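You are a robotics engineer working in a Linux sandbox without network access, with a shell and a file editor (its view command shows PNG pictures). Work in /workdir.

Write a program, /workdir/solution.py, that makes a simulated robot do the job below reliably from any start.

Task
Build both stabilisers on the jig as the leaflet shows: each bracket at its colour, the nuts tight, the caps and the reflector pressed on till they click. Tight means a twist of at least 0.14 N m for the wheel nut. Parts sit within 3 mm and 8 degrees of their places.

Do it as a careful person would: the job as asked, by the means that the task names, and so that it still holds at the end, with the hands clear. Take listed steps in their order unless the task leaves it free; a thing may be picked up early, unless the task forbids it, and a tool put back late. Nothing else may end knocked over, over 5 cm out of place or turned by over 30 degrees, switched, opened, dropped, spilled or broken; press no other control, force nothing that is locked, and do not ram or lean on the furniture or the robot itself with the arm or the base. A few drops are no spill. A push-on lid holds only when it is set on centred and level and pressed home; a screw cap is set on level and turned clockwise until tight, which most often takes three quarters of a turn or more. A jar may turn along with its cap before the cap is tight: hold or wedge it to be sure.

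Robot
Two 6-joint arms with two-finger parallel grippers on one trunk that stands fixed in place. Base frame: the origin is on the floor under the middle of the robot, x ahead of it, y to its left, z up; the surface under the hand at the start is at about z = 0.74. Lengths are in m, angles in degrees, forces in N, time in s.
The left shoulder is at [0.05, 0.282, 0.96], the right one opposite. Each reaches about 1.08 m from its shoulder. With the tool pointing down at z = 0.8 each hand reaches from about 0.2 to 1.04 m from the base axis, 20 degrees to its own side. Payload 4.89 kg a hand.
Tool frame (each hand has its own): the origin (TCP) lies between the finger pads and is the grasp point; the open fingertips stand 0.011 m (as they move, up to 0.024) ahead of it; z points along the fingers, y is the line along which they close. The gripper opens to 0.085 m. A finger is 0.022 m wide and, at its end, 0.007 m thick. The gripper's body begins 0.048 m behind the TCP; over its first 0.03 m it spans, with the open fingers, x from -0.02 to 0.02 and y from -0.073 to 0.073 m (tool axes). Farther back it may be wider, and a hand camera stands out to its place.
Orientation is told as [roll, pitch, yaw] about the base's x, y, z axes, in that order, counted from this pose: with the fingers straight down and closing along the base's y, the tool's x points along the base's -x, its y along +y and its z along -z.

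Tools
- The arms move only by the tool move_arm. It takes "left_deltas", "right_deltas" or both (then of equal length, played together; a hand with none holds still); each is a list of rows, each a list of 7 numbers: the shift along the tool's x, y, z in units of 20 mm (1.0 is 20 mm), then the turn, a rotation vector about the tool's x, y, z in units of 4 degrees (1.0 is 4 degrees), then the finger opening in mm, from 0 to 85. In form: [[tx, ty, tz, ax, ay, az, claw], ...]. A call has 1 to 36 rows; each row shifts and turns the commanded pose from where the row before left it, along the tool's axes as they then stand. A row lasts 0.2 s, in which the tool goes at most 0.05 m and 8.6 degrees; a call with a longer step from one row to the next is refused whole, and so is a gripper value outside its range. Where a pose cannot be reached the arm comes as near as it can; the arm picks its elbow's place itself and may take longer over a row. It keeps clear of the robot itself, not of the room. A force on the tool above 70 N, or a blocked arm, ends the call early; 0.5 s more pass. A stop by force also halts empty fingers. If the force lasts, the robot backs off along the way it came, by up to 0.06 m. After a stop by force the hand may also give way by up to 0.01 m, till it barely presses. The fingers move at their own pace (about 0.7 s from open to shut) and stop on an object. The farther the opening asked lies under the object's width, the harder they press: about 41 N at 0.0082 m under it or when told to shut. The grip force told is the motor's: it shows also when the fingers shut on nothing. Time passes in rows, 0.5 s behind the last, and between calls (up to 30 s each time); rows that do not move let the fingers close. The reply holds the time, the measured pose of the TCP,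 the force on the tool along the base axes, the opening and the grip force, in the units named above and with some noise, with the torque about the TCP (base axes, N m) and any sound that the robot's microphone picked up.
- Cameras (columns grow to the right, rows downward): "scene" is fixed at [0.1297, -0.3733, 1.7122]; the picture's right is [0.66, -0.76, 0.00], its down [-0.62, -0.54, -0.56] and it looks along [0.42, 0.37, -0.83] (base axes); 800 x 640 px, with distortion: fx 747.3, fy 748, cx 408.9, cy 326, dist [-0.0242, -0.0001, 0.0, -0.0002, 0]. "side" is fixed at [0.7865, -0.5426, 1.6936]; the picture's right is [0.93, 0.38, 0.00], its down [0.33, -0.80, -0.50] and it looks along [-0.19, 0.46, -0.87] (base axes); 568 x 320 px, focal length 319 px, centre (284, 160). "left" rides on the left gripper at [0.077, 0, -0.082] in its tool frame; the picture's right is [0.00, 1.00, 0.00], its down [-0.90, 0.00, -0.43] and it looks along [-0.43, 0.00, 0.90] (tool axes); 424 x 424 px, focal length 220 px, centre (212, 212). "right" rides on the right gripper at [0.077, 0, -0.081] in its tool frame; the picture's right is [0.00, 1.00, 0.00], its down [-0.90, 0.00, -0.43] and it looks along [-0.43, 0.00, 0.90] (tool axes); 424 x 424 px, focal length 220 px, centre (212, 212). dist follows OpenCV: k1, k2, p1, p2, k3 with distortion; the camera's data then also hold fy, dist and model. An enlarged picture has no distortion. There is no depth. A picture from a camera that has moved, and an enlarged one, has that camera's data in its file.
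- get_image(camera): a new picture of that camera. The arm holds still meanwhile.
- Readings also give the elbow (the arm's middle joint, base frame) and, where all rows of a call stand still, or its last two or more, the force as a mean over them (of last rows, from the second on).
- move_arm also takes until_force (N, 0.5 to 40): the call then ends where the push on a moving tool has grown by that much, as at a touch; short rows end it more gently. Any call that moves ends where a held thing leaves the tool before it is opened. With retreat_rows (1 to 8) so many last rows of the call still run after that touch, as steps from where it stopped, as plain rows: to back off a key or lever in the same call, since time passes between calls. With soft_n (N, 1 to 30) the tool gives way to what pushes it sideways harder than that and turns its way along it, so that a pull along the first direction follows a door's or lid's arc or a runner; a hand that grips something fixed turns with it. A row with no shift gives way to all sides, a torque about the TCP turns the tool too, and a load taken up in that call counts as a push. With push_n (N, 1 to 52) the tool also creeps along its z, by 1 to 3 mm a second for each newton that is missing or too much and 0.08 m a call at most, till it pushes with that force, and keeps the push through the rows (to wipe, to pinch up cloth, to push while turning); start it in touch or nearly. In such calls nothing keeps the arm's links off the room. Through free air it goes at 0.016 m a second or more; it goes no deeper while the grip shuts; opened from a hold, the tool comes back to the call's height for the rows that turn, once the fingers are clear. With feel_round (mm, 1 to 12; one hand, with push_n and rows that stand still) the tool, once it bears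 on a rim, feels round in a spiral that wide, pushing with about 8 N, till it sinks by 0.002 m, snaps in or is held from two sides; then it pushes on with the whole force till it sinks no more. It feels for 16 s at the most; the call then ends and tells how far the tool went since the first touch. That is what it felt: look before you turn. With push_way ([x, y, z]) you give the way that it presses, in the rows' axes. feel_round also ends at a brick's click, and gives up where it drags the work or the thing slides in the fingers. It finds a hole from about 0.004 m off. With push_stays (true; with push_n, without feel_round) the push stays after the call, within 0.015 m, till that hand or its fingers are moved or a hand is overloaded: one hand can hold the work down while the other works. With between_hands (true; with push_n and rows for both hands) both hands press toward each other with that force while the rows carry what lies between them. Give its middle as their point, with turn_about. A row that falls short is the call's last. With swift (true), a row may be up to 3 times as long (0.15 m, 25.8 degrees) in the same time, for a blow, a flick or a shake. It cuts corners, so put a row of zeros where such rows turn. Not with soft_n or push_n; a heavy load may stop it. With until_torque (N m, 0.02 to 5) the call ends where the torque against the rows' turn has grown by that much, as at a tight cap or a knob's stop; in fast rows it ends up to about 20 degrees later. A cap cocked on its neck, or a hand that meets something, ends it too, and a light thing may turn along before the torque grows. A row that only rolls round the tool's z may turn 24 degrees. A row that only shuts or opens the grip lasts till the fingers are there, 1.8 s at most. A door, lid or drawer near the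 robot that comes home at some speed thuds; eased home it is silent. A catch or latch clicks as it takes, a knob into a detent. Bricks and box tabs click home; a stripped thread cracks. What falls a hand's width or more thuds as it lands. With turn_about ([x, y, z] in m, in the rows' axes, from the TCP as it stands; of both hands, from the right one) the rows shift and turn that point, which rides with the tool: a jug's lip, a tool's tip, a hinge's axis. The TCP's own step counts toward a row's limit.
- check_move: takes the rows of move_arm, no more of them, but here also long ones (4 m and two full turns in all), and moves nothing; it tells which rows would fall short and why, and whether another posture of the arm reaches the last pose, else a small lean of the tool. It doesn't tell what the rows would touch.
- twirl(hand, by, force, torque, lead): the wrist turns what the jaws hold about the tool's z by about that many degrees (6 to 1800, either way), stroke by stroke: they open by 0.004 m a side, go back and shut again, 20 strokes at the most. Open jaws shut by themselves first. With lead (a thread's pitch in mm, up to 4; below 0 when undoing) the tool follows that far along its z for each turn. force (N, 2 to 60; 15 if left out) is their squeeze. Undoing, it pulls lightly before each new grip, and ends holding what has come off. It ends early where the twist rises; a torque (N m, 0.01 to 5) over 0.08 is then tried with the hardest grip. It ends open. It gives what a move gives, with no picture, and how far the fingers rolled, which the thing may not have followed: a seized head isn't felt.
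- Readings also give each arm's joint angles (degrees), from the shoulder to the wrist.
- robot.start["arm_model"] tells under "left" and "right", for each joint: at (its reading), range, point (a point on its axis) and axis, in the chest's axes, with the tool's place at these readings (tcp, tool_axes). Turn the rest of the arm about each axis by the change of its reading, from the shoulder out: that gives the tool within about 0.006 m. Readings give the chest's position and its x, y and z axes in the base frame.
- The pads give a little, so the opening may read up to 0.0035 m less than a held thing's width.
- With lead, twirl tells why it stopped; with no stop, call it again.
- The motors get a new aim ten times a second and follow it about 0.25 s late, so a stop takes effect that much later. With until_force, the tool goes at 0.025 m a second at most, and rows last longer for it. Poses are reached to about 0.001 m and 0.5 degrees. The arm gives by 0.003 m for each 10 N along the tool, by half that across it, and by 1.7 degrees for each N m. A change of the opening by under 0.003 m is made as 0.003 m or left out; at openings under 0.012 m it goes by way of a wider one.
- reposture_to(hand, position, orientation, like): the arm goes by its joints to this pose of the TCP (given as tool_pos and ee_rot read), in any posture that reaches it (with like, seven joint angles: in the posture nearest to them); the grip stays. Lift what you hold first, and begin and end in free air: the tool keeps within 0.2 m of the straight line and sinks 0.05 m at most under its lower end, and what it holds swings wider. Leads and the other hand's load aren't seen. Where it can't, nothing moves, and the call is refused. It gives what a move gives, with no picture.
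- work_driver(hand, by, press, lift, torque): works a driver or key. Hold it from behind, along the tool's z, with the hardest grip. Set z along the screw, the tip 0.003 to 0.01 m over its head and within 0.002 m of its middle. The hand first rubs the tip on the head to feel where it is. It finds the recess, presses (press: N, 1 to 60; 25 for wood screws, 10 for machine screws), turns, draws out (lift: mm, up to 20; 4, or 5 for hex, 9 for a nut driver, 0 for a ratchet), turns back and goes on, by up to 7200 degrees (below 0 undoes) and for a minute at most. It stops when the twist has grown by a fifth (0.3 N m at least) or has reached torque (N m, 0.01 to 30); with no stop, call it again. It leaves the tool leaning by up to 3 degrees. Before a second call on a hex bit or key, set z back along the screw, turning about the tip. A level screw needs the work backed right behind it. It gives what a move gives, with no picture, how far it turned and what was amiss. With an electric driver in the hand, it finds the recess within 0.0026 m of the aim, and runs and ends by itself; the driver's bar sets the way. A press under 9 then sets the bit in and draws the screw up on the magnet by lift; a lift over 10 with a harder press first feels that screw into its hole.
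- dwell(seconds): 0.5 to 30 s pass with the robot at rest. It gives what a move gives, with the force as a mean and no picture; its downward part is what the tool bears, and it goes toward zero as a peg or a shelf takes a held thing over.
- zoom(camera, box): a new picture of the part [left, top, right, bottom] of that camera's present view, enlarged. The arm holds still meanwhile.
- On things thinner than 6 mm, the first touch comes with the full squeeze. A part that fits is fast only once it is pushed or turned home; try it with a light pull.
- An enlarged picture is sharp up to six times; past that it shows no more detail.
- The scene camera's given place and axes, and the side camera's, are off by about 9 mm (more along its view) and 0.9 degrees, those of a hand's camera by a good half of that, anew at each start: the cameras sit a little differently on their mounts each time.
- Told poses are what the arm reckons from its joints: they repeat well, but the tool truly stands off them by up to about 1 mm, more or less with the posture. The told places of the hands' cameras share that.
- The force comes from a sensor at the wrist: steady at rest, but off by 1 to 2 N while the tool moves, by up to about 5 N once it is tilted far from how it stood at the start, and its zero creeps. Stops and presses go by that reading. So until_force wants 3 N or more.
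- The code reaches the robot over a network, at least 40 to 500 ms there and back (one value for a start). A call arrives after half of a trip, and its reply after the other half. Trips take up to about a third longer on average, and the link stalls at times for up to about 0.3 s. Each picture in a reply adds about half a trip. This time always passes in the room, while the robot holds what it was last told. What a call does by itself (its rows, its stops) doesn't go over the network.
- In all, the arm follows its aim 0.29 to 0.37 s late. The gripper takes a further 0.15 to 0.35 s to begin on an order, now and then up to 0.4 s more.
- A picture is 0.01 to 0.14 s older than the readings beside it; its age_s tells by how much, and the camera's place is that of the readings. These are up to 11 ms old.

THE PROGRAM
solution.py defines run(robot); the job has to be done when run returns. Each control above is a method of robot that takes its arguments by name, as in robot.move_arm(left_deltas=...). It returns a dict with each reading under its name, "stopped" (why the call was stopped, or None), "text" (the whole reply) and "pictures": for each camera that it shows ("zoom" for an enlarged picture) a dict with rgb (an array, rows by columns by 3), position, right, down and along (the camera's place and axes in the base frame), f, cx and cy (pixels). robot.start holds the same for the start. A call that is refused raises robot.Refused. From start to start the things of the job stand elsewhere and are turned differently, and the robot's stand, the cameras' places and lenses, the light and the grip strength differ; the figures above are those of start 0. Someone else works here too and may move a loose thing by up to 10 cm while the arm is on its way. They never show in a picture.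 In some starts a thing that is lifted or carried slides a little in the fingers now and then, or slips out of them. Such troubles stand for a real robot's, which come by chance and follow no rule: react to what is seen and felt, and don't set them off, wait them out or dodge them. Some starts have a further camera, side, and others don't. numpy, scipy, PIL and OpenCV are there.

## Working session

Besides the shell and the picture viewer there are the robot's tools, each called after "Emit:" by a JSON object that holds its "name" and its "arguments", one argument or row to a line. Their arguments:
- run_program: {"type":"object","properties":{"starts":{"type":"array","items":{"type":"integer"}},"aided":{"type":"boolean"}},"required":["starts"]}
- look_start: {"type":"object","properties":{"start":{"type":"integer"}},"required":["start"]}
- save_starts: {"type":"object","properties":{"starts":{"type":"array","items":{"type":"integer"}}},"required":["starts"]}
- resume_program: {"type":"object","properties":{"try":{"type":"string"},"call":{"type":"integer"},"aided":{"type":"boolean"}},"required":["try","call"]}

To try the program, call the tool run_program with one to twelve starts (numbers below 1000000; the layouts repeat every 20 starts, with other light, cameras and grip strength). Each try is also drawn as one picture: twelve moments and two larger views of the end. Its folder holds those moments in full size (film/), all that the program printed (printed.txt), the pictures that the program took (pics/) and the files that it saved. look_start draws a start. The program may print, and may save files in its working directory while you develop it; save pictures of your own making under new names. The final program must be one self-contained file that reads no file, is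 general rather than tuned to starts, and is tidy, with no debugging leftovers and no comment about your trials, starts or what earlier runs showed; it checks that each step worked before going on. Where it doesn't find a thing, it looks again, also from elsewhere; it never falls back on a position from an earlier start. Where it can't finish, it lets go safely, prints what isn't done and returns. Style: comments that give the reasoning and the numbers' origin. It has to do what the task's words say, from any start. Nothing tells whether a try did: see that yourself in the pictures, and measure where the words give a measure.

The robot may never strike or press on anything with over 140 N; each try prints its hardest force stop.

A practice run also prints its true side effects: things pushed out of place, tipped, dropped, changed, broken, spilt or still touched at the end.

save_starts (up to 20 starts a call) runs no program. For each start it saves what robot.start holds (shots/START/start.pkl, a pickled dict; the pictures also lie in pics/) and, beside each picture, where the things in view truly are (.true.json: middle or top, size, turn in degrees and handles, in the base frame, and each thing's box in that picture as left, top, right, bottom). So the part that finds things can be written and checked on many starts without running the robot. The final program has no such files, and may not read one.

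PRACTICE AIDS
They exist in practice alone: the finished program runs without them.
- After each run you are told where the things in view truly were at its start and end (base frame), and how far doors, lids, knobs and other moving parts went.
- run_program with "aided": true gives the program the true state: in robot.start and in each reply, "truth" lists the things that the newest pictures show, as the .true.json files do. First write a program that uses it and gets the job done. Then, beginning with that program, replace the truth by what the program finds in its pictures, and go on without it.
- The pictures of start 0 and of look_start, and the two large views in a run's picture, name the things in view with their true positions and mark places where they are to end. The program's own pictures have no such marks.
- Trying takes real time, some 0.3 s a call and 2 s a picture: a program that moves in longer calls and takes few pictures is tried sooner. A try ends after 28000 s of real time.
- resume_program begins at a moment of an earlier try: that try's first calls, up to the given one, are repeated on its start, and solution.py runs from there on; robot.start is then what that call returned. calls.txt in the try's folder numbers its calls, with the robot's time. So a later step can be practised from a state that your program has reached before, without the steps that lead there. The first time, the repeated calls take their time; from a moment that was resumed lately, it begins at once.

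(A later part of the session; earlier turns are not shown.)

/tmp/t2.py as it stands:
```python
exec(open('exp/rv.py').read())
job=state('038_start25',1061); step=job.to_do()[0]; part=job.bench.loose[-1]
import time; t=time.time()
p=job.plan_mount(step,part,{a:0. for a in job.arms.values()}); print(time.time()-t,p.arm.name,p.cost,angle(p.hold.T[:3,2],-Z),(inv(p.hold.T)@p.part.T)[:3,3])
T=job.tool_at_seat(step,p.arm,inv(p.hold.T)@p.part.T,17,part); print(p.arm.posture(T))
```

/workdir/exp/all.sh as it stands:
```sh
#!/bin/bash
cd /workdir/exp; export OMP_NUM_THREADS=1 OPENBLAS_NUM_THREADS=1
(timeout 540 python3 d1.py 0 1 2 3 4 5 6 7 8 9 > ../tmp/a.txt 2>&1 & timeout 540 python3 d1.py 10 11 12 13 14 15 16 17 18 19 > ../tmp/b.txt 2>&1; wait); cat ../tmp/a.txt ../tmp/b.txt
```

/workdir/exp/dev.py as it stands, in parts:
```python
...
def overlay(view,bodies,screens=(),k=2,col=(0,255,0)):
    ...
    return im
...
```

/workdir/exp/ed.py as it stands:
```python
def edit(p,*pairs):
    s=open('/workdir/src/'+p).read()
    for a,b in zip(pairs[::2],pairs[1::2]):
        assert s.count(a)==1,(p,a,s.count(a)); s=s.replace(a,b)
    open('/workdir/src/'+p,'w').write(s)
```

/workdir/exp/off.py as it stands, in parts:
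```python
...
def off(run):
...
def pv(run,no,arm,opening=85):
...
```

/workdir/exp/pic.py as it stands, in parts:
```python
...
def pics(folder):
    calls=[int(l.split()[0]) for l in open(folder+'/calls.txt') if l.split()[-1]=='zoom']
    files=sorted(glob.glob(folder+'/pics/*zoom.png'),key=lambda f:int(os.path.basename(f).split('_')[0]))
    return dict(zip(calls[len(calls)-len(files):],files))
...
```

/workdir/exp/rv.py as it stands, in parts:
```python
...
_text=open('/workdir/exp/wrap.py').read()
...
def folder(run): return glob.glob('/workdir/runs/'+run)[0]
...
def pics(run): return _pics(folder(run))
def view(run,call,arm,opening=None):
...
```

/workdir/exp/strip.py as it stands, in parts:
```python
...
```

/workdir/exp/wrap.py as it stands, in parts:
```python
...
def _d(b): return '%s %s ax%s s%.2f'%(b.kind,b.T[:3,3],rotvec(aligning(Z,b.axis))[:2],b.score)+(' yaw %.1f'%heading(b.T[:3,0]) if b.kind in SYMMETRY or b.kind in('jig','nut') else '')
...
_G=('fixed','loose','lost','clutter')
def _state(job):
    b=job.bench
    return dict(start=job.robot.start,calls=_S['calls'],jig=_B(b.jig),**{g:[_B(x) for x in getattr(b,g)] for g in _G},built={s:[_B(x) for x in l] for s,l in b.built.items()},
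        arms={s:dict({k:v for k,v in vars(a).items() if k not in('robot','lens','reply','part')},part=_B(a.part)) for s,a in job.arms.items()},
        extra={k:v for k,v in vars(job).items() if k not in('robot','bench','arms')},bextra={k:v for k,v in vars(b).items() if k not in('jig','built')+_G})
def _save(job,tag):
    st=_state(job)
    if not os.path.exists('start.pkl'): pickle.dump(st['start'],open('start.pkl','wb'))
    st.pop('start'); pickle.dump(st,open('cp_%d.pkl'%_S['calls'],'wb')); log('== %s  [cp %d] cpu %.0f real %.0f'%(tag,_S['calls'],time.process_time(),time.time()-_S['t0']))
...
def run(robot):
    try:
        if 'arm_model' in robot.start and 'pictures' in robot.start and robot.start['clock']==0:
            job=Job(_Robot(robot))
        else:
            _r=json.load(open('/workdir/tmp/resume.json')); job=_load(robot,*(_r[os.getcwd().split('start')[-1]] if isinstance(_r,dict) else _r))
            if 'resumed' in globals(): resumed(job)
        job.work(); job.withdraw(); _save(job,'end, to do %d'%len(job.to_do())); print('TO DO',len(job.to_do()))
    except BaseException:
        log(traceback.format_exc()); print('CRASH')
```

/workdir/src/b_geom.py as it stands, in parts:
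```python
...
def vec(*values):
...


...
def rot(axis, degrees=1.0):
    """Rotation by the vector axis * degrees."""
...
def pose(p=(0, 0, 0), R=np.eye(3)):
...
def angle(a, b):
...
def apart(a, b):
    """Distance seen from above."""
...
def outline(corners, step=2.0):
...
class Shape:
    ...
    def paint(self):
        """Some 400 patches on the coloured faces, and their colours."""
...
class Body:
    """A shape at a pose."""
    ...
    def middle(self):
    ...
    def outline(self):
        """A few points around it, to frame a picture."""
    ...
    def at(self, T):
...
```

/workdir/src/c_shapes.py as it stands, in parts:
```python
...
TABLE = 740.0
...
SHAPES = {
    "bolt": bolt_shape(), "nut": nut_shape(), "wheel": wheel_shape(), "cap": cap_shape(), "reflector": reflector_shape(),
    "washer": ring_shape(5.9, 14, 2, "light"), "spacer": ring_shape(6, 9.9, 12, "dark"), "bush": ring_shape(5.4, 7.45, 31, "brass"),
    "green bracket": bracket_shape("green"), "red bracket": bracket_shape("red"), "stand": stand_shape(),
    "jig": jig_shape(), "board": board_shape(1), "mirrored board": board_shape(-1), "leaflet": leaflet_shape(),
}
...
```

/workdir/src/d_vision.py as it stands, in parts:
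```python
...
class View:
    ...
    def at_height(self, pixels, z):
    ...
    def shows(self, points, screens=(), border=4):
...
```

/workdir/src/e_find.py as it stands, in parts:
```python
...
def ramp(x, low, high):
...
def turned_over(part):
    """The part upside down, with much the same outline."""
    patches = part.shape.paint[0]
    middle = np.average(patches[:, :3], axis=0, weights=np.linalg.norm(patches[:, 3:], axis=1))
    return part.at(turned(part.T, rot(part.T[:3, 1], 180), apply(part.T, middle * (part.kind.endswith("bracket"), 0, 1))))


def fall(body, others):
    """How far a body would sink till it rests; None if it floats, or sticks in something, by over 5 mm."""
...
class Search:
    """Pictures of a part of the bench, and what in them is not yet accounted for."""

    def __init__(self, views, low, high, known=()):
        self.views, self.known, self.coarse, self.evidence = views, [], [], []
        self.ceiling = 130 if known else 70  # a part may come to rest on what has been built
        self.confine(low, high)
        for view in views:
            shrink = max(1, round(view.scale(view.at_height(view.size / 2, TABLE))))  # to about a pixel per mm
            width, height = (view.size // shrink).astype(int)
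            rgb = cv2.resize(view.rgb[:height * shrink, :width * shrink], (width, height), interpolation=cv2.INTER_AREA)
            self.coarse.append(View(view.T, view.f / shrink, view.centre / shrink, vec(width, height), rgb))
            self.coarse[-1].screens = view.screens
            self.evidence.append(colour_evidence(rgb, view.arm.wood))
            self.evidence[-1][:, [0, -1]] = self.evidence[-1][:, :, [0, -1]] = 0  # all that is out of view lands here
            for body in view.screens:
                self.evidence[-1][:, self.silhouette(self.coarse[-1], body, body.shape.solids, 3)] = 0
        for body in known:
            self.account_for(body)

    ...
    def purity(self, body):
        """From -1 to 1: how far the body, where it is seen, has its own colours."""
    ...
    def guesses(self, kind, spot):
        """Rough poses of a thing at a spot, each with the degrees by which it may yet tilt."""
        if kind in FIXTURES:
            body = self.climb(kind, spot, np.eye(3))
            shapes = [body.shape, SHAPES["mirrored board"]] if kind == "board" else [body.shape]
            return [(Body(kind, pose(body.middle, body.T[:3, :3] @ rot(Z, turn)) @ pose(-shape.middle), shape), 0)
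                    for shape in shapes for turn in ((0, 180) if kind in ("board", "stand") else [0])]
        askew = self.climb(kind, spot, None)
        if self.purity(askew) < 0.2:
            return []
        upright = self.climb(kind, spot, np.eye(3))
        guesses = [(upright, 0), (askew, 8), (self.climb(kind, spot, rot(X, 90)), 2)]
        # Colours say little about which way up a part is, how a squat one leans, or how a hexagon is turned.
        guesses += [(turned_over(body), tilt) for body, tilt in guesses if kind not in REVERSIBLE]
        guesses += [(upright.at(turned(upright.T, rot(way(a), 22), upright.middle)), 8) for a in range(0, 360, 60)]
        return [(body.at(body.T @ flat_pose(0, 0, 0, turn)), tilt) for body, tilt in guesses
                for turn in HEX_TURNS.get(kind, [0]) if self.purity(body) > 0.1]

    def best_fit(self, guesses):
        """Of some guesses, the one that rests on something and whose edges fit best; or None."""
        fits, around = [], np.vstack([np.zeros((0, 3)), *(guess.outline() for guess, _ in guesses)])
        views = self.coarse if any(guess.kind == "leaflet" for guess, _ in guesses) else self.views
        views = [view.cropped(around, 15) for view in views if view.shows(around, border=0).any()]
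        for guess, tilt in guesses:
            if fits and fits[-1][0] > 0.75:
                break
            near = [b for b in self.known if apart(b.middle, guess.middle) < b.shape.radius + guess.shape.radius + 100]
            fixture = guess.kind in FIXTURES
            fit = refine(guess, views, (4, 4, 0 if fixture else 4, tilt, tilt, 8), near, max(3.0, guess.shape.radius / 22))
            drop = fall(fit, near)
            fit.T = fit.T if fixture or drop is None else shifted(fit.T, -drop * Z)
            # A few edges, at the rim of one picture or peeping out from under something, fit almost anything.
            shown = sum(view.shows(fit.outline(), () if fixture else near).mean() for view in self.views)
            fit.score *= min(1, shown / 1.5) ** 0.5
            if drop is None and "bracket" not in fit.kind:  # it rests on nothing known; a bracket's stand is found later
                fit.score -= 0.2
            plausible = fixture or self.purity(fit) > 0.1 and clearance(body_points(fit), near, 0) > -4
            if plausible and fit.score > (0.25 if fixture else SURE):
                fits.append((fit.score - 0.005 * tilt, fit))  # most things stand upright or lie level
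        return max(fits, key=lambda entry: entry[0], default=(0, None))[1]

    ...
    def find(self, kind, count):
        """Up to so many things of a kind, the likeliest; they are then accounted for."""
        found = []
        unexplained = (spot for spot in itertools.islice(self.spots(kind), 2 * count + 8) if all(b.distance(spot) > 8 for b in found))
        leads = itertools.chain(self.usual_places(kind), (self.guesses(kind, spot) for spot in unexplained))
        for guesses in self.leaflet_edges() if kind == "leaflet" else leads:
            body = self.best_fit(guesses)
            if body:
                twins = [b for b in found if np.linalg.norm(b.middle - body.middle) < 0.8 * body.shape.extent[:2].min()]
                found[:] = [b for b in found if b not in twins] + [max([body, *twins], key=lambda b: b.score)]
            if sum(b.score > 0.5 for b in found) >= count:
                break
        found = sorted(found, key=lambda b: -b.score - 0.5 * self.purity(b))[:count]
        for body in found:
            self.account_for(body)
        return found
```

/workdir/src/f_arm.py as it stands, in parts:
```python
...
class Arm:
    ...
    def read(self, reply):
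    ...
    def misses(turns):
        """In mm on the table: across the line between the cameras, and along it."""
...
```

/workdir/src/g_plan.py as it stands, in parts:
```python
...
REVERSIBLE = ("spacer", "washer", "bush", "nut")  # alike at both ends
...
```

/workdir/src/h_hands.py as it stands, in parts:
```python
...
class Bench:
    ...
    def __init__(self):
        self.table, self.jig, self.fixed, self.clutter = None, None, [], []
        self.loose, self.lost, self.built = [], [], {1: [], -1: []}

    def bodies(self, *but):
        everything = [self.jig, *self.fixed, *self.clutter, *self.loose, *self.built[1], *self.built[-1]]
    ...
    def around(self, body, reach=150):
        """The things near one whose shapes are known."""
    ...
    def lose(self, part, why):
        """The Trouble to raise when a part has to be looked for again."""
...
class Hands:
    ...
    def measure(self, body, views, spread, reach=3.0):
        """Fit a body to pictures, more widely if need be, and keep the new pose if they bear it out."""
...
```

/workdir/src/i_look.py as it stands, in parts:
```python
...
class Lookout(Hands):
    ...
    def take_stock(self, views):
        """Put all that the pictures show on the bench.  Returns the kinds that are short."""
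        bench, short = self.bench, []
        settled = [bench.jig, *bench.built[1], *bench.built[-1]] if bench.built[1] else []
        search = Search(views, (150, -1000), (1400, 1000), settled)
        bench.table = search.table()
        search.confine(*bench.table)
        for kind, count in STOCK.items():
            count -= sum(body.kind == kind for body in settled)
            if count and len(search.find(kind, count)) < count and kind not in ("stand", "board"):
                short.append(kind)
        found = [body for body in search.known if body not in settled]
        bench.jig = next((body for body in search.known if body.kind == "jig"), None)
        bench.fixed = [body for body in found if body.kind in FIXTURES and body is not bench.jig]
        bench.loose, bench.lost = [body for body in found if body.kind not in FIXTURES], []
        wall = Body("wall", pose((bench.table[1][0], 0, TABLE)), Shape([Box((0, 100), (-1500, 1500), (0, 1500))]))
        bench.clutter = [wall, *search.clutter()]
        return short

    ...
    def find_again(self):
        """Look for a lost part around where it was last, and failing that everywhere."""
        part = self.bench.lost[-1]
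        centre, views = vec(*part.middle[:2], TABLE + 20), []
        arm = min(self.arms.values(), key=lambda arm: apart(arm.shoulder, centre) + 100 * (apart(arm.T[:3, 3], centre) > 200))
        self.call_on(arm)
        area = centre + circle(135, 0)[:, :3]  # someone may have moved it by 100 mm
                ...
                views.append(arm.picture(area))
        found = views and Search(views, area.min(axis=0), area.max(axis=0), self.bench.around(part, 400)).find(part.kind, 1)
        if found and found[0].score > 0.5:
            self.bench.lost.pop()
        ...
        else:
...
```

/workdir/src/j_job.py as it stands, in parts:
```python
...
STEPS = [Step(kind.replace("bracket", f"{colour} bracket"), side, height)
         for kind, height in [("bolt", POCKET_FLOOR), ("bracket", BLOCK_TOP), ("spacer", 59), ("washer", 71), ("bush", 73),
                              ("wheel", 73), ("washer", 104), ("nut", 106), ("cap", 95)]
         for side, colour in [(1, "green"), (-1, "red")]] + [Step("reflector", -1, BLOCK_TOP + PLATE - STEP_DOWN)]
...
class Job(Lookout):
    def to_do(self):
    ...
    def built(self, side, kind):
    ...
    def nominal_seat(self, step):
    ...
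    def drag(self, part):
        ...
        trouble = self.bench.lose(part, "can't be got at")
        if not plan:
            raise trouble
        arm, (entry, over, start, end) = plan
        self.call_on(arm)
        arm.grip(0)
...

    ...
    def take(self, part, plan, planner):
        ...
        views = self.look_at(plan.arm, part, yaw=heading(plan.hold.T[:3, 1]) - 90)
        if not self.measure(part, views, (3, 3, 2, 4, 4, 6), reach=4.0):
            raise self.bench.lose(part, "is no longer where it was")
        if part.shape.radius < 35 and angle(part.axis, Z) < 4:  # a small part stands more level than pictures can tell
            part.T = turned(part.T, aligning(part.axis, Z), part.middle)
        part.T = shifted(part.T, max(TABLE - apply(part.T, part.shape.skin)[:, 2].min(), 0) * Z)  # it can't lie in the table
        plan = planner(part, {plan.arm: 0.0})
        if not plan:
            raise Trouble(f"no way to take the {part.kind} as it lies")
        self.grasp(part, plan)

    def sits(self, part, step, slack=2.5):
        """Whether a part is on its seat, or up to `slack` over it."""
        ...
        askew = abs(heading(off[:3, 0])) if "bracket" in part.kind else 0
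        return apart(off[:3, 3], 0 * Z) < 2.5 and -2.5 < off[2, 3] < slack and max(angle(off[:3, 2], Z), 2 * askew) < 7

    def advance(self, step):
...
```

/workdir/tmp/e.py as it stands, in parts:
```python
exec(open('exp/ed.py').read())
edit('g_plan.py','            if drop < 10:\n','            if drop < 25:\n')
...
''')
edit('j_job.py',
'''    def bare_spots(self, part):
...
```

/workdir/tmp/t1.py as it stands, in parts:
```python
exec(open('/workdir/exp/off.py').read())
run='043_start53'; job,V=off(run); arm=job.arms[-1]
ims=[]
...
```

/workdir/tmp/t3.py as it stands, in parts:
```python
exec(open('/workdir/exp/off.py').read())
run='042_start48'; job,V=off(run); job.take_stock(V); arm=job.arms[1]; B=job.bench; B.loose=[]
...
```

View /workdir/tmp/v.png

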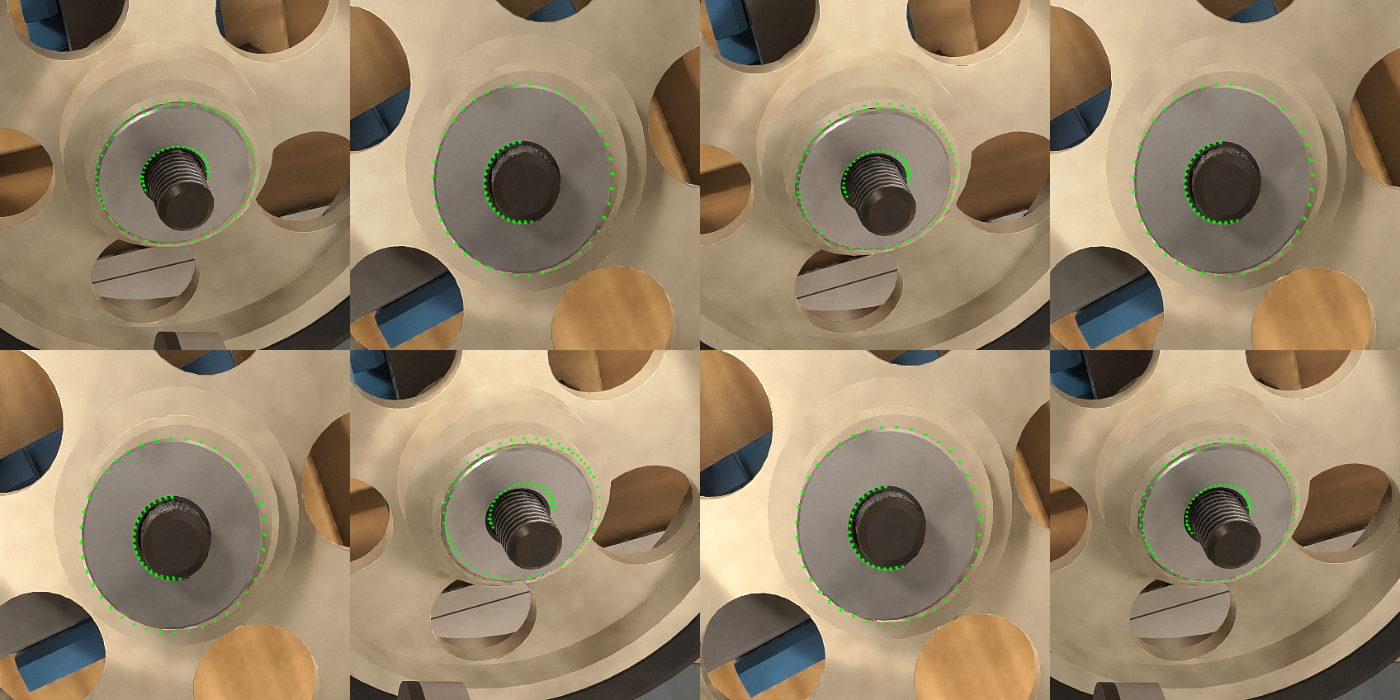

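```bash
cd /workdir && cat > tmp/e1.py <<'E'
exec(open('exp/ed.py').read())
edit('e_find.py',
'''    def __init__(self, views, low, high, known=()):
        self.views, self.known, self.coarse, self.evidence = views, [], [], []
''','''    def __init__(self, views, low, high, known=(), misses=()):
        self.views, self.known, self.misses, self.coarse, self.evidence = views, [], misses, [], []
''',
'''            shown = sum(view.shows(fit.outline(), () if fixture else near).mean() for view in self.views)
            fit.score *= min(1, shown / 1.5) ** 0.5
            if drop is None and "bracket" not in fit.kind:  # it rests on nothing known; a bracket's stand is found later
                fit.score -= 0.2
''','''            shown = sum(view.shows(fit.outline(), () if fixture else near).mean() for view in self.views
                        if fixture or view.shows(fit.middle[None])[0])
            fit.score *= min(1, shown / 1.5) ** 0.5
            # Heights are good to 2 mm, so one that has to float to fit is wrong.  A bracket's stand is found later.
            if "bracket" not in fit.kind:
                fit.score -= 0.2 if drop is None else 0.2 * ramp(abs(drop), 2, 6)
''',
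'''            if body:
                twins =''','''            if body:
                body.score -= 0.15 * sum(miss.kind == kind and apart(miss.middle, body.middle) < 12 for miss in self.misses)
                twins =''')
edit('h_hands.py',
'''        self.loose, self.lost, self.built = [], [], {1: [], -1: []}
''','''        self.loose, self.lost, self.built = [], [], {1: [], -1: []}
        self.misses = []  # finds that a closer look did not bear out
''')
edit('i_look.py',
'''(1400, 1000), settled)''','''(1400, 1000), settled, bench.misses)''',
'''        found = views and Search(views, area.min(axis=0), area.max(axis=0), self.bench.around(part, 400)).find(part.kind, 1)
''','''        known = self.bench.around(part, 400)
        found = views and Search(views, area.min(axis=0), area.max(axis=0), known, self.bench.misses).find(part.kind, 1)
''')
edit('j_job.py',
'''        if not plan:
            raise trouble
''','''        if not plan:
            self.bench.misses.append(part.at(part.T))
            raise trouble
''',
'''        if not self.measure(part, views, (3, 3, 2, 4, 4, 6), reach=4.0):
            raise self.bench.lose(part, "is no longer where it was")
''','''        if not self.measure(part, views, (3, 3, 2, 4, 4, 6), reach=4.0):
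            self.bench.misses.append(part.at(part.T))
            raise self.bench.lose(part, "is no longer where it was")
        drop, over = fall(part, self.bench.around(part)), turned_over(part)
        if part.kind not in REVERSIBLE and (drop is None or abs(drop) > 3):  # an upside-down part fits so, but off its rest
            if self.measure(over, views, (3, 3, 2, 4, 4, 6), reach=4.0) and over.score > part.score:
                part.T, part.score = over.T, over.score
''',
'''        return apart(off[:3, 3], 0 * Z) < 2.5 and -2.5 < off[2, 3] < slack and max(angle(off[:3, 2], Z), 2 * askew) < 7
''','''        # A fit may take a washer's lower rim for its upper one, 2 mm away; a level washer can't hang on the bolt.
        limit = 4.5 if part.kind == "washer" else 2.5
        return apart(off[:3, 3], 0 * Z) < limit and -limit < off[2, 3] < max(limit, slack) and max(angle(off[:3, 2], Z), 2 * askew) < 7
''',
'''    def sits(self, part, step, slack=2.5):''','''    def sits(self, part, step, slack=0.0):''')
E
python3 tmp/e1.py && grep -n "REVERSIBLE =" src/*.py; export OMP_NUM_THREADS=1; (python3 tmp/t1.py | grep -E "found" > tmp/o1.txt &  python3 tmp/t2.py 2>&1 | head -14; wait; cat tmp/o1.txt)
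```

```text
src/g_plan.py:132:REVERSIBLE = ("spacer", "washer", "bush", "nut")  # alike at both ends
spot [584.  38. 748.] 9
  guess [583.13  38.53 746.01] 9 -> ('spacer [583.36  38.29 739.96] ax[0. 0.] s0.60', np.float64(0.77), np.float64(0.0))
spot [ 582. -308.  748.] 9
  guess [ 582.06 -308.34  748.23] 9 -> ('spacer [ 580.87 -302.68  749.6 ] ax[87.83 15.36] s0.49', np.float64(0.88), np.float64(0.0))
spot [ 698. -614.  748.] 9
  guess [ 698.88 -617.29  747.22] 9 -> None
spot [ 296. -268.  762.] 9
  guess [ 287.7  -266.68  744.85] 9 -> None
spot [ 296. -132.  762.] 9
  guess [ 289.34 -134.95  749.59] 9 -> None
spot [ 708. -348.  762.] 9
  guess [ 708.41 -352.81  757.47] 9 -> None
spot [616. 180. 762.] 9
  guess [614.9  179.95 760.61] 9 -> None
found cap [ 324.6  -219.12  741.83] ax[ 1.47 -5.34] s0.65 [-0.09 -0.03  1.  ]
found cap [426.63 -99.22 741.76] ax[5.32 0.42] s0.62 [ 0.01 -0.09  1.  ]
found cap [ 425.01 -100.72  741.93] ax[ 6.16 -1.22] s0.64 [-0.02 -0.11  0.99]
```

```bash
cd /workdir && cat > tmp/t4.py <<'E'
exec(open('/workdir/exp/off.py').read())
run='043_start53'; job,V=off(run); arm=job.arms[-1]
rf=refine
def refine(b,views,spread,*a,**k):
    f=rf(b,views,spread,*a,**k); d=fall(f,[]); print('   guess mid',b.middle,'axis',b.axis,'tilt',spread[3],'->',f.middle,f.axis,'s%.2f'%f.score,d,'pur %.2f'%S.purity(f)); return f
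for far,near in (((736,738,740),(746,749)),((771,773,775,777,779),(785,787))):
    views=[pv(run,n,arm) for n in far]; c=views[0].at_height(views[0].size/2,TABLE+20)
    S=Search(views,c-135,c+135,[])
    best=S.find('cap',1)[0]; print('found',_d(best),best.axis)
E
python3 tmp/t4.py | cut -c1-170 | head -40
```

```text
   guess mid [ 323.84 -220.89  758.29] axis [0. 0. 1.] tilt 0 -> [ 323.72 -218.7   760.21] [-0. -0.  1.] s0.78 None pur 0.63
   guess mid [ 322.16 -219.12  756.4 ] axis [ 0.22  0.58 -0.78] tilt 8 -> [ 323.81 -219.37  752.23] [ 0.26  0.45 -0.85] s0.38 -5.0 pur 0.59
   guess mid [ 323.5  -216.85  760.96] axis [0.03 1.   0.  ] tilt 2 -> [ 323.05 -216.73  757.46] [0.04 1.   0.01] s0.35 -2.0 pur 0.67
   guess mid [ 323.84 -220.89  762.8 ] axis [-0.  0. -1.] tilt 0 -> [ 323.63 -220.33  758.51] [ 0. -0. -1.] s0.53 5.0 pur 0.48
   guess mid [ 323.16 -216.5   752.87] axis [-0.22 -0.58  0.78] tilt 8 -> [ 323.03 -217.95  753.45] [-0.15 -0.51  0.85] s0.38 None pur 0.45
   guess mid [ 323.66 -212.34  760.96] axis [-0.03 -1.   -0.  ] tilt 2 -> [ 323.38 -213.48  761.49] [ 0.02 -1.    0.03] s0.26 1.5 pur 0.47
   guess mid [ 323.84 -220.89  758.29] axis [ 0.   -0.37  0.93] tilt 8 -> [ 323.64 -220.7   757.86] [ 0.04 -0.46  0.88] s0.51 -3.0 pur 0.60
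   guess mid [ 323.84 -220.89  758.29] axis [ 0.32 -0.19  0.93] tilt 8 -> [ 324.08 -218.84  759.75] [ 0.05 -0.02  1.  ] s0.73 5.0 pur 0.62
   guess mid [ 323.84 -220.89  758.29] axis [0.32 0.19 0.93] tilt 8 -> [ 323.12 -220.74  757.28] [0.13 0.1  0.99] s0.56 1.0 pur 0.56
   guess mid [ 323.84 -220.89  758.29] axis [0.   0.37 0.93] tilt 8 -> [ 324.82 -220.57  758.19] [0.01 0.32 0.95] s0.47 -1.0 pur 0.56
   guess mid [ 323.84 -220.89  758.29] axis [-0.32  0.19  0.93] tilt 8 -> [ 324.22 -220.63  756.84] [-0.15  0.09  0.98] s0.59 0.0 pur 0.59
   guess mid [ 323.84 -220.89  758.29] axis [-0.32 -0.19  0.93] tilt 8 -> [ 323.35 -219.46  757.77] [-0.09 -0.03  1.  ] s0.67 2.5 pur 0.62
found cap [ 324.6  -219.12  741.83] ax[ 1.47 -5.34] s0.65 [-0.09 -0.03  1.  ]
   guess mid [427.96 -99.97 759.42] axis [0. 0. 1.] tilt 0 -> [426.31 -99.93 759.72] [-0. -0.  1.] s0.78 None pur 0.78
   guess mid [426.95 -99.92 758.95] axis [ 0.88  0.18 -0.44] tilt 8 -> [ 428.06 -100.42  756.87] [ 0.91  0.13 -0.38] s0.33 -4.0 pur 0.79
   guess mid [428.91 -99.01 756.37] axis [0.85 0.53 0.  ] tilt 2 -> [427.68 -98.78 758.12] [ 0.85  0.52 -0.06] s0.25 -1.5 pur 0.84
   guess mid [427.96 -99.97 763.93] axis [-0.  0. -1.] tilt 0 -> [426.27 -99.74 759.69] [ 0.  0. -1.] s0.45 None pur 0.71
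   guess mid [430.91 -99.11 756.96] axis [-0.88 -0.18  0.44] tilt 8 -> [430.84 -99.27 757.6 ] [-0.67 -0.25  0.7 ] s0.27 -5.0 pur 0.55
   guess mid [432.73 -96.61 756.37] axis [-0.85 -0.53 -0.  ] tilt 2 -> [430.41 -96.75 756.9 ] [-0.92 -0.39 -0.  ] s0.21 -2.5 pur 0.63
   guess mid [427.96 -99.97 759.42] axis [ 0.   -0.37  0.93] tilt 8 -> [ 426.73 -100.47  758.7 ] [ 0.01 -0.09  1.  ] s0.70 3.5 pur 0.78
   guess mid [427.96 -99.97 759.42] axis [ 0.32 -0.19  0.93] tilt 8 -> [426.37 -99.96 759.63] [ 0.   -0.01  1.  ] s0.78 None pur 0.77
   guess mid [427.96 -99.97 759.42] axis [0.32 0.19 0.93] tilt 8 -> [426.3  -99.97 759.75] [ 0.   -0.01  1.  ] s0.77 None pur 0.77
   guess mid [427.96 -99.97 759.42] axis [0.   0.37 0.93] tilt 8 -> [426.72 -99.45 758.9 ] [0.07 0.1  0.99] s0.63 3.0 pur 0.76
   guess mid [427.96 -99.97 759.42] axis [-0.32  0.19  0.93] tilt 8 -> [425.68 -99.75 759.76] [-0.12  0.01  0.99] s0.72 4.0 pur 0.76
   guess mid [427.96 -99.97 759.42] axis [-0.32 -0.19  0.93] tilt 8 -> [426.58 -99.41 760.46] [-0.18 -0.15  0.97] s0.55 3.0 pur 0.81
found cap [426.63 -99.22 741.76] ax[5.32 0.42] s0.62 [ 0.01 -0.09  1.  ]
```

```bash
cd /workdir && grep -n "turned_over" src/*.py | cut -c1-170 && cat > tmp/e2.py <<'E'
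exec(open('exp/ed.py').read())
edit('e_find.py',
'''    """The part upside down, with much the same outline."""
    patches = part.shape.paint[0]
    middle = np.average(patches[:, :3], axis=0, weights=np.linalg.norm(patches[:, 3:], axis=1))
''','''    """The part upside down, turned about the middle of its walls so that it has much the same outline."""
    patches = part.shape.paint[0]
    middle = np.average(patches[:, :3], axis=0, weights=np.linalg.norm(patches[:, 3:5], axis=1))
''',
'''[(turned_over(body), tilt) for body''','''[(turned_over(body), max(tilt, 3)) for body''')
E
python3 tmp/e2.py; cat >> tmp/t4.py <<'E'
for k in ('cap','bolt','reflector','wheel','red bracket','nut','washer','bush','spacer'):
    p=SHAPES[k].paint[0]; print(k,np.average(p[:,:3],axis=0,weights=np.linalg.norm(p[:,3:],axis=1)),np.average(p[:,:3],axis=0,weights=np.linalg.norm(p[:,3:5],axis=1)),SHAPES[k].middle)
E
python3 tmp/t4.py | cut -c1-170 | head -40
```

```text
src/e_find.py:58:def turned_over(part):
src/e_find.py:243:        guesses += [(turned_over(body), tilt) for body, tilt in guesses if kind not in REVERSIBLE]
src/g_plan.py:152:    for variant in [part, turned_over(part)] if part.kind in REVERSIBLE else [part]:
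src/j_job.py:200:        drop, over = fall(part, self.bench.around(part)), turned_over(part)
src/j_job.py:214:        off = inv(self.seat(step)) @ (turned_over(part) if part.kind in REVERSIBLE and part.axis[2] < 0 else part).T
   guess mid [ 323.84 -220.89  758.29] axis [0. 0. 1.] tilt 0 -> [ 323.72 -218.7   760.21] [-0. -0.  1.] s0.78 None pur 0.63
   guess mid [ 322.16 -219.12  756.4 ] axis [ 0.22  0.58 -0.78] tilt 8 -> [ 323.81 -219.37  752.23] [ 0.26  0.45 -0.85] s0.38 -5.0 pur 0.59
   guess mid [ 323.5  -216.85  760.96] axis [0.03 1.   0.  ] tilt 2 -> [ 323.05 -216.73  757.46] [0.04 1.   0.01] s0.35 -2.0 pur 0.67
   guess mid [ 323.84 -220.89  757.67] axis [-0.  0. -1.] tilt 3 -> [ 323.79 -218.56  753.45] [ 0.01 -0.01 -1.  ] s0.82 0.0 pur 0.56
found cap [ 323.68 -218.45  766.95] ax[130.34 123.19] s0.82 [ 0.01 -0.01 -1.  ]
   guess mid [427.96 -99.97 759.42] axis [0. 0. 1.] tilt 0 -> [426.31 -99.93 759.72] [-0. -0.  1.] s0.78 None pur 0.78
   guess mid [426.95 -99.92 758.95] axis [ 0.88  0.18 -0.44] tilt 8 -> [ 428.06 -100.42  756.87] [ 0.91  0.13 -0.38] s0.33 -4.0 pur 0.79
   guess mid [428.91 -99.01 756.37] axis [0.85 0.53 0.  ] tilt 2 -> [427.68 -98.78 758.12] [ 0.85  0.52 -0.06] s0.25 -1.5 pur 0.84
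   guess mid [427.96 -99.97 758.81] axis [-0.  0. -1.] tilt 3 -> [426.53 -99.71 753.52] [ 0.02 -0.   -1.  ] s0.84 0.0 pur 0.74
found cap [426.22 -99.69 767.02] ax[ 10.83 178.35] s0.84 [ 0.02 -0.   -1.  ]
cap [-0.   -0.   15.76] [-0.   -0.   13.19] [ 0.   0.  13.5]
bolt [ 0.02 -0.   30.37] [ 0.03 -0.   35.26] [ 0.  0. 35.]
reflector [-0.   -0.    3.65] [-0.    0.    3.24] [0.   0.   0.95]
wheel [-0.    0.   11.16] [-0.   -0.   12.22] [ 0.  0. 15.]
red bracket [-70.89  -0.   -18.26] [-70.72  -0.   -18.53] [-71.     0.   -17.99]
nut [-0.  0.  5.] [0. 0. 5.] [-0.  0.  5.]
washer [-0.  0.  1.] [0. 0. 1.] [0. 0. 1.]
bush [-0.  -0.  15.5] [-0.  -0.  15.5] [ 0.   0.  15.5]
spacer [-0.  0.  6.] [-0.  0.  6.] [0. 0. 6.]
```

```bash
cd /workdir && cat > tmp/mk53.py <<'E'
exec(open('/workdir/exp/off.py').read())
run='043_start53'; job,V=off(run); job.take_stock(V); B=job.bench
P=pics(run); call=[c for c,f in P.items() if f.endswith('/707_zoom.png')][0]; print('call of 707',call)
print(''.join(open(folder(run)+'/calls.txt').readlines()[call-8:call+1]))
for st in STEPS[:17]: B.built[st.side].append(Body(st.kind,job.nominal_seat(st)))
B.loose=[b for b in B.loose if b.kind=='reflector']; B.lost=[Body('cap',pose((400,-230,760)))]
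print([_d(b) for b in B.loose],job.to_do())
exec(_text[_text.index('def _state'):_text.index('def _save')]); _S={'calls':call-1}
for a in job.arms.values(): a.robot=None
st=_state(job); os.makedirs('tmp/r53',exist_ok=True); pickle.dump(st.pop('start'),open('tmp/r53/start.pkl','wb')); pickle.dump(st,open('tmp/r53/cp_%d.pkl'%(call-1),'wb'))
json.dump(['/workdir/tmp/r53',call-1],open('tmp/resume.json','w'))
E
python3 tmp/mk53.py; cat > exp/sync.py <<'E'
def resumed(job):
    for a in job.arms.values():
        a.read(job.robot._r.start); a.aim=a.T; a.claw=round(min(a.opening,85))
E
cat build.py; python3 build.py exp/wrap.py exp/sync.py; bash exp/all.sh | cut -c1-250
```

```text
call of 707 653
646 1259.6 s move_arm
647 1262.1 s move_arm
648 1262.2 s zoom
649 1264.4 s move_arm
650 1265.5 s move_arm
651 1267.6 s move_arm
652 1269.9 s move_arm
653 1270.0 s zoom
654 1271.4 s move_arm

['reflector [ 587.21 -455.1   746.75] ax[0. 0.] s0.64'] [Step(kind='cap', side=-1, height=95), Step(kind='reflector', side=-1, height=19.0)]
#!/usr/bin/env python3
"""build.py [extra files...]: concatenates src/*.py (+ extras) into solution.py"""
import glob,sys
text='\n\n\n'.join(open(f).read().strip('\n') for f in sorted(glob.glob('/workdir/src/*.py')))+'\n'
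for f in sys.argv[1:]: text+='\n\n'+open(f).read()
compile(text,'solution.py','exec')
open('/workdir/solution.py','w').write(text.rstrip('\n')+'\n')
print(len(text.split('\n')),'lines')
2286 lines
0 26s ['tab [-410.  -916.9] [294. 597.]', 'L[87. 22.]0.83', 'L[  84. -710.]0.79', 'clutter []'] min board 0.37 board 0.43 spacer 0.50
1 43s ['bolt [577. 238. 785.] off 5.2 tilt 0/0', 'tab [-412.  -913.3] [296. 598.]', 'L[  84. -711.]0.73', 'L[ 76. -33.]0.67', 'clutter []'] min board 0.40 board 0.41 bolt 0.45
2 30s ['tab [-455. -862.] [295. 598.]', 'L[95.  0.]0.84', 'L[  85. -710.]0.80', 'clutter []'] min board 0.38 board 0.41 spacer 0.44
3 23s ['tab [-499.  -822.4] [295. 598.]', 'L[82.  3.]0.83', 'L[  85. -711.]0.63', 'clutter []'] min board 0.43 board 0.44 stand 0.52
4 36s ['tab [-458. -924.] [294. 598.]', 'L[  85. -708.]0.86', 'L[94.  1.]0.83', 'clutter []'] min board 0.45 jig 0.46 board 0.47
5 22s ['tab [-499. -996.] [291. 598.]', 'L[74.  7.]0.84', 'L[  85. -710.]0.80', 'clutter []'] min board 0.39 board 0.41 stand 0.54
6 29s ['tab [-499. -835.] [293. 599.]', 'L[95. -0.]0.87', 'L[  85. -711.]0.69', 'clutter []'] min board 0.44 board 0.45 stand 0.46
7 20s ['tab [ -395. -1046.] [293. 598.]', 'L[  84. -710.]0.81', 'L[ 68. -37.]0.75', 'clutter []'] min board 0.41 board 0.46 jig 0.55
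8 38s ['tab [-499. -854.] [293. 598.]', 'L[ 81. -18.]0.83', 'L[  86. -710.]0.61', 'clutter []'] min board 0.38 board 0.40 bolt 0.43
9 38s ['tab [-457. -928.] [293. 598.]', 'L[72. -8.]0.80', 'L[  84. -710.]0.78', 'clutter []'] min stand 0.40 board 0.40 board 0.41
327 MB
10 36s ['tab [-399. -834.] [293. 598.]', 'L[55. 27.]0.73', 'L[  84. -710.]0.66', 'clutter []'] min board 0.36 board 0.41 stand 0.47
11 29s ['tab [-498. -853.] [294. 597.]', 'L[79. 15.]0.83', 'L[  85. -710.]0.74', 'clutter []'] min stand 0.38 board 0.41 board 0.44
12 23s ['tab [ -499. -1046.] [291. 598.]', 'L[95.  0.]0.88', 'L[  85. -710.]0.80', 'clutter []'] min board 0.42 board 0.42 stand 0.56
13 26s ['tab [-401. -836.] [295. 600.]', 'L[94.  0.]0.79', 'L[  85. -711.]0.68', 'clutter []'] min board 0.34 board 0.43 stand 0.53
14 25s ['tab [-499. -838.] [295. 598.]', 'L[58. -8.]0.86', 'L[  85. -712.]0.60', 'clutter []'] min board 0.41 board 0.41 jig 0.53
15 27s ['tab [-499. -835.] [291. 599.]', 'L[78.  1.]0.85', 'L[  85. -711.]0.57', 'clutter []'] min board 0.46 board 0.47 stand 0.51
16 25s ['tab [-500. -836.] [294. 598.]', 'L[84. 10.]0.83', 'L[  86. -710.]0.65', 'clutter []'] min board 0.44 board 0.44 spacer 0.52
17 24s ['tab [-453. -862.] [293. 598.]', 'L[94. -0.]0.84', 'L[  83. -710.]0.81', 'clutter []'] min board 0.33 board 0.44 jig 0.56
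18 24s ['tab [-455. -856.] [295. 600.]', 'L[85. -6.]0.85', 'L[  83. -710.]0.77', 'clutter []'] min board 0.40 board 0.41 stand 0.48
19 23s ['tab [-450.  -962.2] [294. 598.]', 'L[62. -1.]0.90', 'L[  84. -711.]0.82', 'clutter []'] min board 0.39 board 0.45 stand 0.52
335 MB
```

```bash
cd /workdir && cat > tmp/e3.py <<'E'
exec(open('exp/ed.py').read())
edit('e_find.py',
'''            # Heights are good to 2 mm, so one that has to float to fit is wrong.  A bracket's stand is found later.
            if "bracket" not in fit.kind:
                fit.score -= 0.2 if drop is None else 0.2 * ramp(abs(drop), 2, 6)
''','''            if drop is None and "bracket" not in fit.kind:  # it rests on nothing known; a bracket's stand is found later
                fit.score -= 0.2
            elif drop and not fixture:  # heights are good to 2 mm, so a pose that fits only further off its rest is doubtful
                fit.score -= 0.2 * ramp(abs(drop), 2, 6)
''')
E
python3 tmp/e3.py; python3 build.py exp/wrap.py exp/sync.py; cat tmp/resume.json
```

```text
2287 lines
["/workdir/tmp/r53", 652]
```

Emit:
{"name": "resume_program", "arguments": {
  "try": "043_start53",
  "call": 652
}}

```text
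start 53: the program ran to its end; ended at 1514 s after 147 calls; force stops 0; side effects: none; picture: runs/045_start53/film.png
truly, at the start (base frame, m): wheel bolt middle [0.444, 0.035, 0.785], turned -92.0 degrees; green-banded bracket middle [0.619, 0.198, 0.77], turned -162.0 degrees; thick spacer middle [0.571, -0.119, 0.754], turned -135.0 degrees; wheel washer middle [0.446, 0.135, 0.759], turned -92.0 degrees; brass bush middle [0.598, 0.358, 0.755], turned 60.0 degrees; stabiliser wheel middle [0.783, 0.249, 0.755], turned -61.0 degrees; wheel washer middle [0.392, 0.037, 0.759], turned -92.0 degrees; wheel bolt middle [0.566, -0.25, 0.785], turned -90.0 degrees; red-banded bracket middle [0.629, -0.195, 0.754], turned -91.0 degrees; thick spacer middle [0.643, -0.093, 0.754], turned 30.0 degrees; wheel washer middle [0.566, -0.35, 0.759], turned -90.0 degrees; brass bush middle [0.74, -0.21, 0.755], turned 144.0 degrees; stabiliser wheel middle [0.803, -0.406, 0.755], turned 161.0 degrees; wheel washer middle [0.514, -0.25, 0.759], turned -90.0 degrees; wheel nut middle [0.393, 0.087, 0.763], turned -92.0 degrees; hub cap middle [0.368, 0.227, 0.759], turned -19.0 degrees
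truly, at the end (base frame, m): wheel bolt middle [0.695, 0.015, 0.824], turned -95.0 degrees; green-banded bracket middle [0.625, 0.014, 0.778], turned -90.0 degrees; thick spacer middle [0.695, 0.015, 0.806], turned -120.0 degrees; wheel washer middle [0.695, 0.015, 0.813], turned -101.0 degrees; brass bush middle [0.695, 0.016, 0.829], turned 49.0 degrees; stabiliser wheel middle [0.696, 0.015, 0.829], turned -95.0 degrees; wheel washer middle [0.695, 0.016, 0.846], turned -91.0 degrees; wheel bolt middle [0.694, -0.135, 0.824], turned -94.0 degrees; red-banded bracket middle [0.624, -0.136, 0.778], turned -89.0 degrees; thick spacer middle [0.695, -0.135, 0.806], turned 114.0 degrees; wheel washer middle [0.694, -0.135, 0.813], turned -75.0 degrees; brass bush middle [0.695, -0.135, 0.829], turned 147.0 degrees; stabiliser wheel middle [0.694, -0.135, 0.829], turned 179.0 degrees; wheel washer middle [0.695, -0.135, 0.846], turned -153.0 degrees; wheel nut middle [0.695, 0.015, 0.852], turned -124.0 degrees; hub cap middle [0.696, 0.015, 0.85], turned -93.0 degrees
Setback: the cap has slid in the fingers.
TO DO 0
```

```bash
cd /workdir
grep -E "TROUBLE|found|set down|put aside|pick|snap|click|== " runs/045_start53/log.txt | cut -c1-190; python3 exp/strip.py 045_start53 0 2000 140
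```

```text
 652    0.0  == move: cap -1 lost ['cap']  [cp 652] cpu 1 real 1297
 660 1277.5  found cap [ 319.52 -235.02  746.59] ax[-0. -0.] s0.58
 660 1277.5  == move: cap -1  [cp 660] cpu 2 real 1302
 669 1295.5  pick cap left cost 0.00 open 49 [ 318.46 -235.6   774.99] tilt 0 posture [222.33  -7.19]
 676 1305.4  == put on left  [cp 676] cpu 4 real 1319
 676 1305.4  !! TROUBLE the cap has slid in the fingers
 676 1305.4  == move: cap -1  [cp 676] cpu 4 real 1319
 676 1305.4  set down cap
 680 1313.6  == move: cap -1 lost ['cap']  [cp 680] cpu 4 real 1324
 687 1328.7  found cap [ 347.26 -218.36  766.87] ax[116.59 135.91] s0.81
 687 1328.7  == move: cap -1  [cp 687] cpu 5 real 1332
 687 1328.7  put aside cap [ 347.26 -218.36  766.87] ax[116.59 135.91] s0.81
 692 1342.7  pick cap left cost 15.49 open 49 [ 344.97 -206.65  771.07] tilt 45 posture [251.32 -33.58]
 698 1353.9  set down cap
 702 1365.1  == move: cap -1 lost ['cap']  [cp 702] cpu 9 real 1356
 709 1379.3  found cap [ 401.04 -200.07  759.25] ax[  0.44 -89.03] s0.73
 709 1379.3  == move: cap -1  [cp 709] cpu 10 real 1364
 709 1379.3  put aside cap [ 401.04 -200.07  759.25] ax[  0.44 -89.03] s0.73
 713 1386.1  pick cap right cost 2.34 open 49 [ 381.8  -194.92  777.39] tilt 33 posture [ 32.45 -22.07]
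 719 1396.6  set down cap
 723 1406.1  == move: cap -1 lost ['cap']  [cp 723] cpu 11 real 1381
 729 1411.9  found cap [ 388.57 -200.74  739.79] ax[-0. -0.] s0.83
 729 1411.9  == move: cap -1  [cp 729] cpu 11 real 1385
 737 1423.4  pick cap right cost 0.00 open 49 [ 388.23 -200.19  766.82] tilt 0 posture [86.02 -0.55]
 743 1432.6  == put on right  [cp 743] cpu 12 real 1399
 753 1448.6  == press  [cp 753] cpu 12 real 1417
 759 1459.3    > move_arm {'push_n': 32, 'push_way': [-0.0002756409956306739, 5.630514911369224e-06, 0.9999999619951686]} |  ['heard: snap'] [ 695.7 -134.4  887.3] F [-4.2, -1.3, 30.5] M [0.
 764 1463.7  == move: reflector -1  [cp 764] cpu 13 real 1446
 772 1473.6  pick reflector right cost 0.06 open 42 [ 586.28 -455.38  765.57] tilt 0 posture [223.03 -30.54]
 778 1484.0  == put on right  [cp 778] cpu 14 real 1461
 788 1497.8  == press  [cp 788] cpu 14 real 1478
 793 1505.7    > move_arm {'push_n': 20, 'push_way': [0.00031216927876268513, -0.00029139650415608003, 0.9999999088192052]} |  ['heard: snap'] [ 585.2 -136.3  794.2] F [-4.6, -2.5, 19.2] M [
 799 1514.3  == end, to do 0  [cp 799] cpu 15 real 1498
```

View /workdir/tmp/v.png

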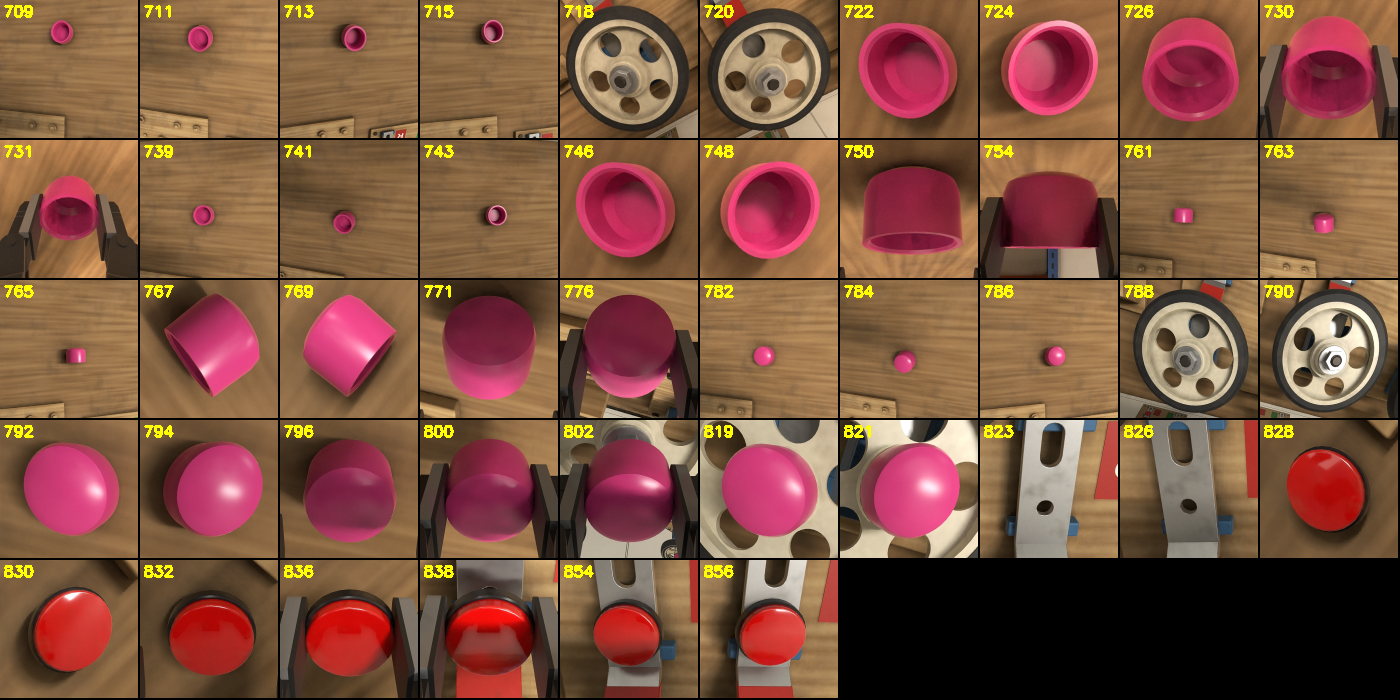

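```bash
cd /workdir && cat > tmp/t5.py <<'E'
exec(open('/workdir/exp/off.py').read())
job,V=off('043_start53'); arm=job.arms[1]; run='045_start53'
rf=refine
def refine(b,views,spread,*a,**k):
    f=rf(b,views,spread,*a,**k); d=fall(f,[]); print('   guess mid',b.middle,'axis',b.axis,'tilt',spread[3],'->',f.middle,f.axis,'s%.2f'%f.score,d); return f
views=[pv(run,n,arm) for n in (709,711,713,715)]; c=vec(400,-230,760)
S=Search(views,c-135,c+135,[])
best=S.find('cap',1)[0]; print('found',_d(best),best.axis)
nv=[pv(run,n,arm) for n in (722,724)]
part=Body('cap',pose((319.52,-235.02,746.59)))
print(job.measure(part,nv,(3,3,2,4,4,6),4.0),_d(part),fall(part,[])); over=turned_over(part)
print(job.measure(over,nv,(3,3,2,4,4,6),4.0),_d(over),fall(over,[]))
good=Body('cap',pose((319.5,-235,767),rot(X,180))); print(job.measure(good,nv,(3,3,2,4,4,6),4.0),_d(good),fall(good,[]))
cv2.imwrite('tmp/v.png',np.vstack([np.hstack([cv2.resize(overlay(v,[x],k=1),(400,400)) for x in (part,over,good)]) for v in nv]))
E
python3 tmp/t5.py | cut -c1-170 | head -40
```

```text
   guess mid [ 319.61 -230.72  762.52] axis [0. 0. 1.] tilt 0 -> [ 319.71 -230.88  760.84] [-0.  0.  1.] s0.72 None
   guess mid [ 320.62 -230.4   759.63] axis [-0.66  0.27 -0.7 ] tilt 8 -> [ 320.61 -230.29  759.93] [-0.68  0.37 -0.63] s0.27 -1.0
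   guess mid [ 319.48 -228.7   757.37] axis [0.04 1.   0.  ] tilt 2 -> [ 318.81 -228.62  757.49] [ 0.06  1.   -0.01] s0.30 -2.0
   guess mid [ 319.61 -230.72  761.91] axis [ 0.  0. -1.] tilt 3 -> [ 319.68 -230.84  753.38] [ 0.   -0.01 -1.  ] s0.79 0.0
found cap [ 319.65 -230.74  766.88] ax[167.01  65.95] s0.79 [ 0.   -0.01 -1.  ]
   guess mid [ 319.52 -235.02  760.09] axis [0. 0. 1.] tilt 4.0 -> [ 318.46 -235.6   761.7 ] [0.02 0.   1.  ] s0.57 None
True cap [ 318.17 -235.61  748.21] ax[-0.05  1.22] s0.57 None
   guess mid [ 318.45 -235.6   761.09] axis [-0.02 -0.   -1.  ] tilt 4.0 -> [ 318.39 -235.5   755.18] [-0.01 -0.01 -1.  ] s0.70 1.5
True cap [ 318.59 -235.41  768.68] ax[  71.99 -163.98] s0.70 1.5
   guess mid [ 319.5 -235.   753.5] axis [ 0. -0. -1.] tilt 4.0 -> [ 318.69 -235.31  754.69] [ 0.01  0.01 -1.  ] s0.72 1.0
True cap [ 318.56 -235.41  768.19] ax[-113.33  138.92] s0.72 1.0
```

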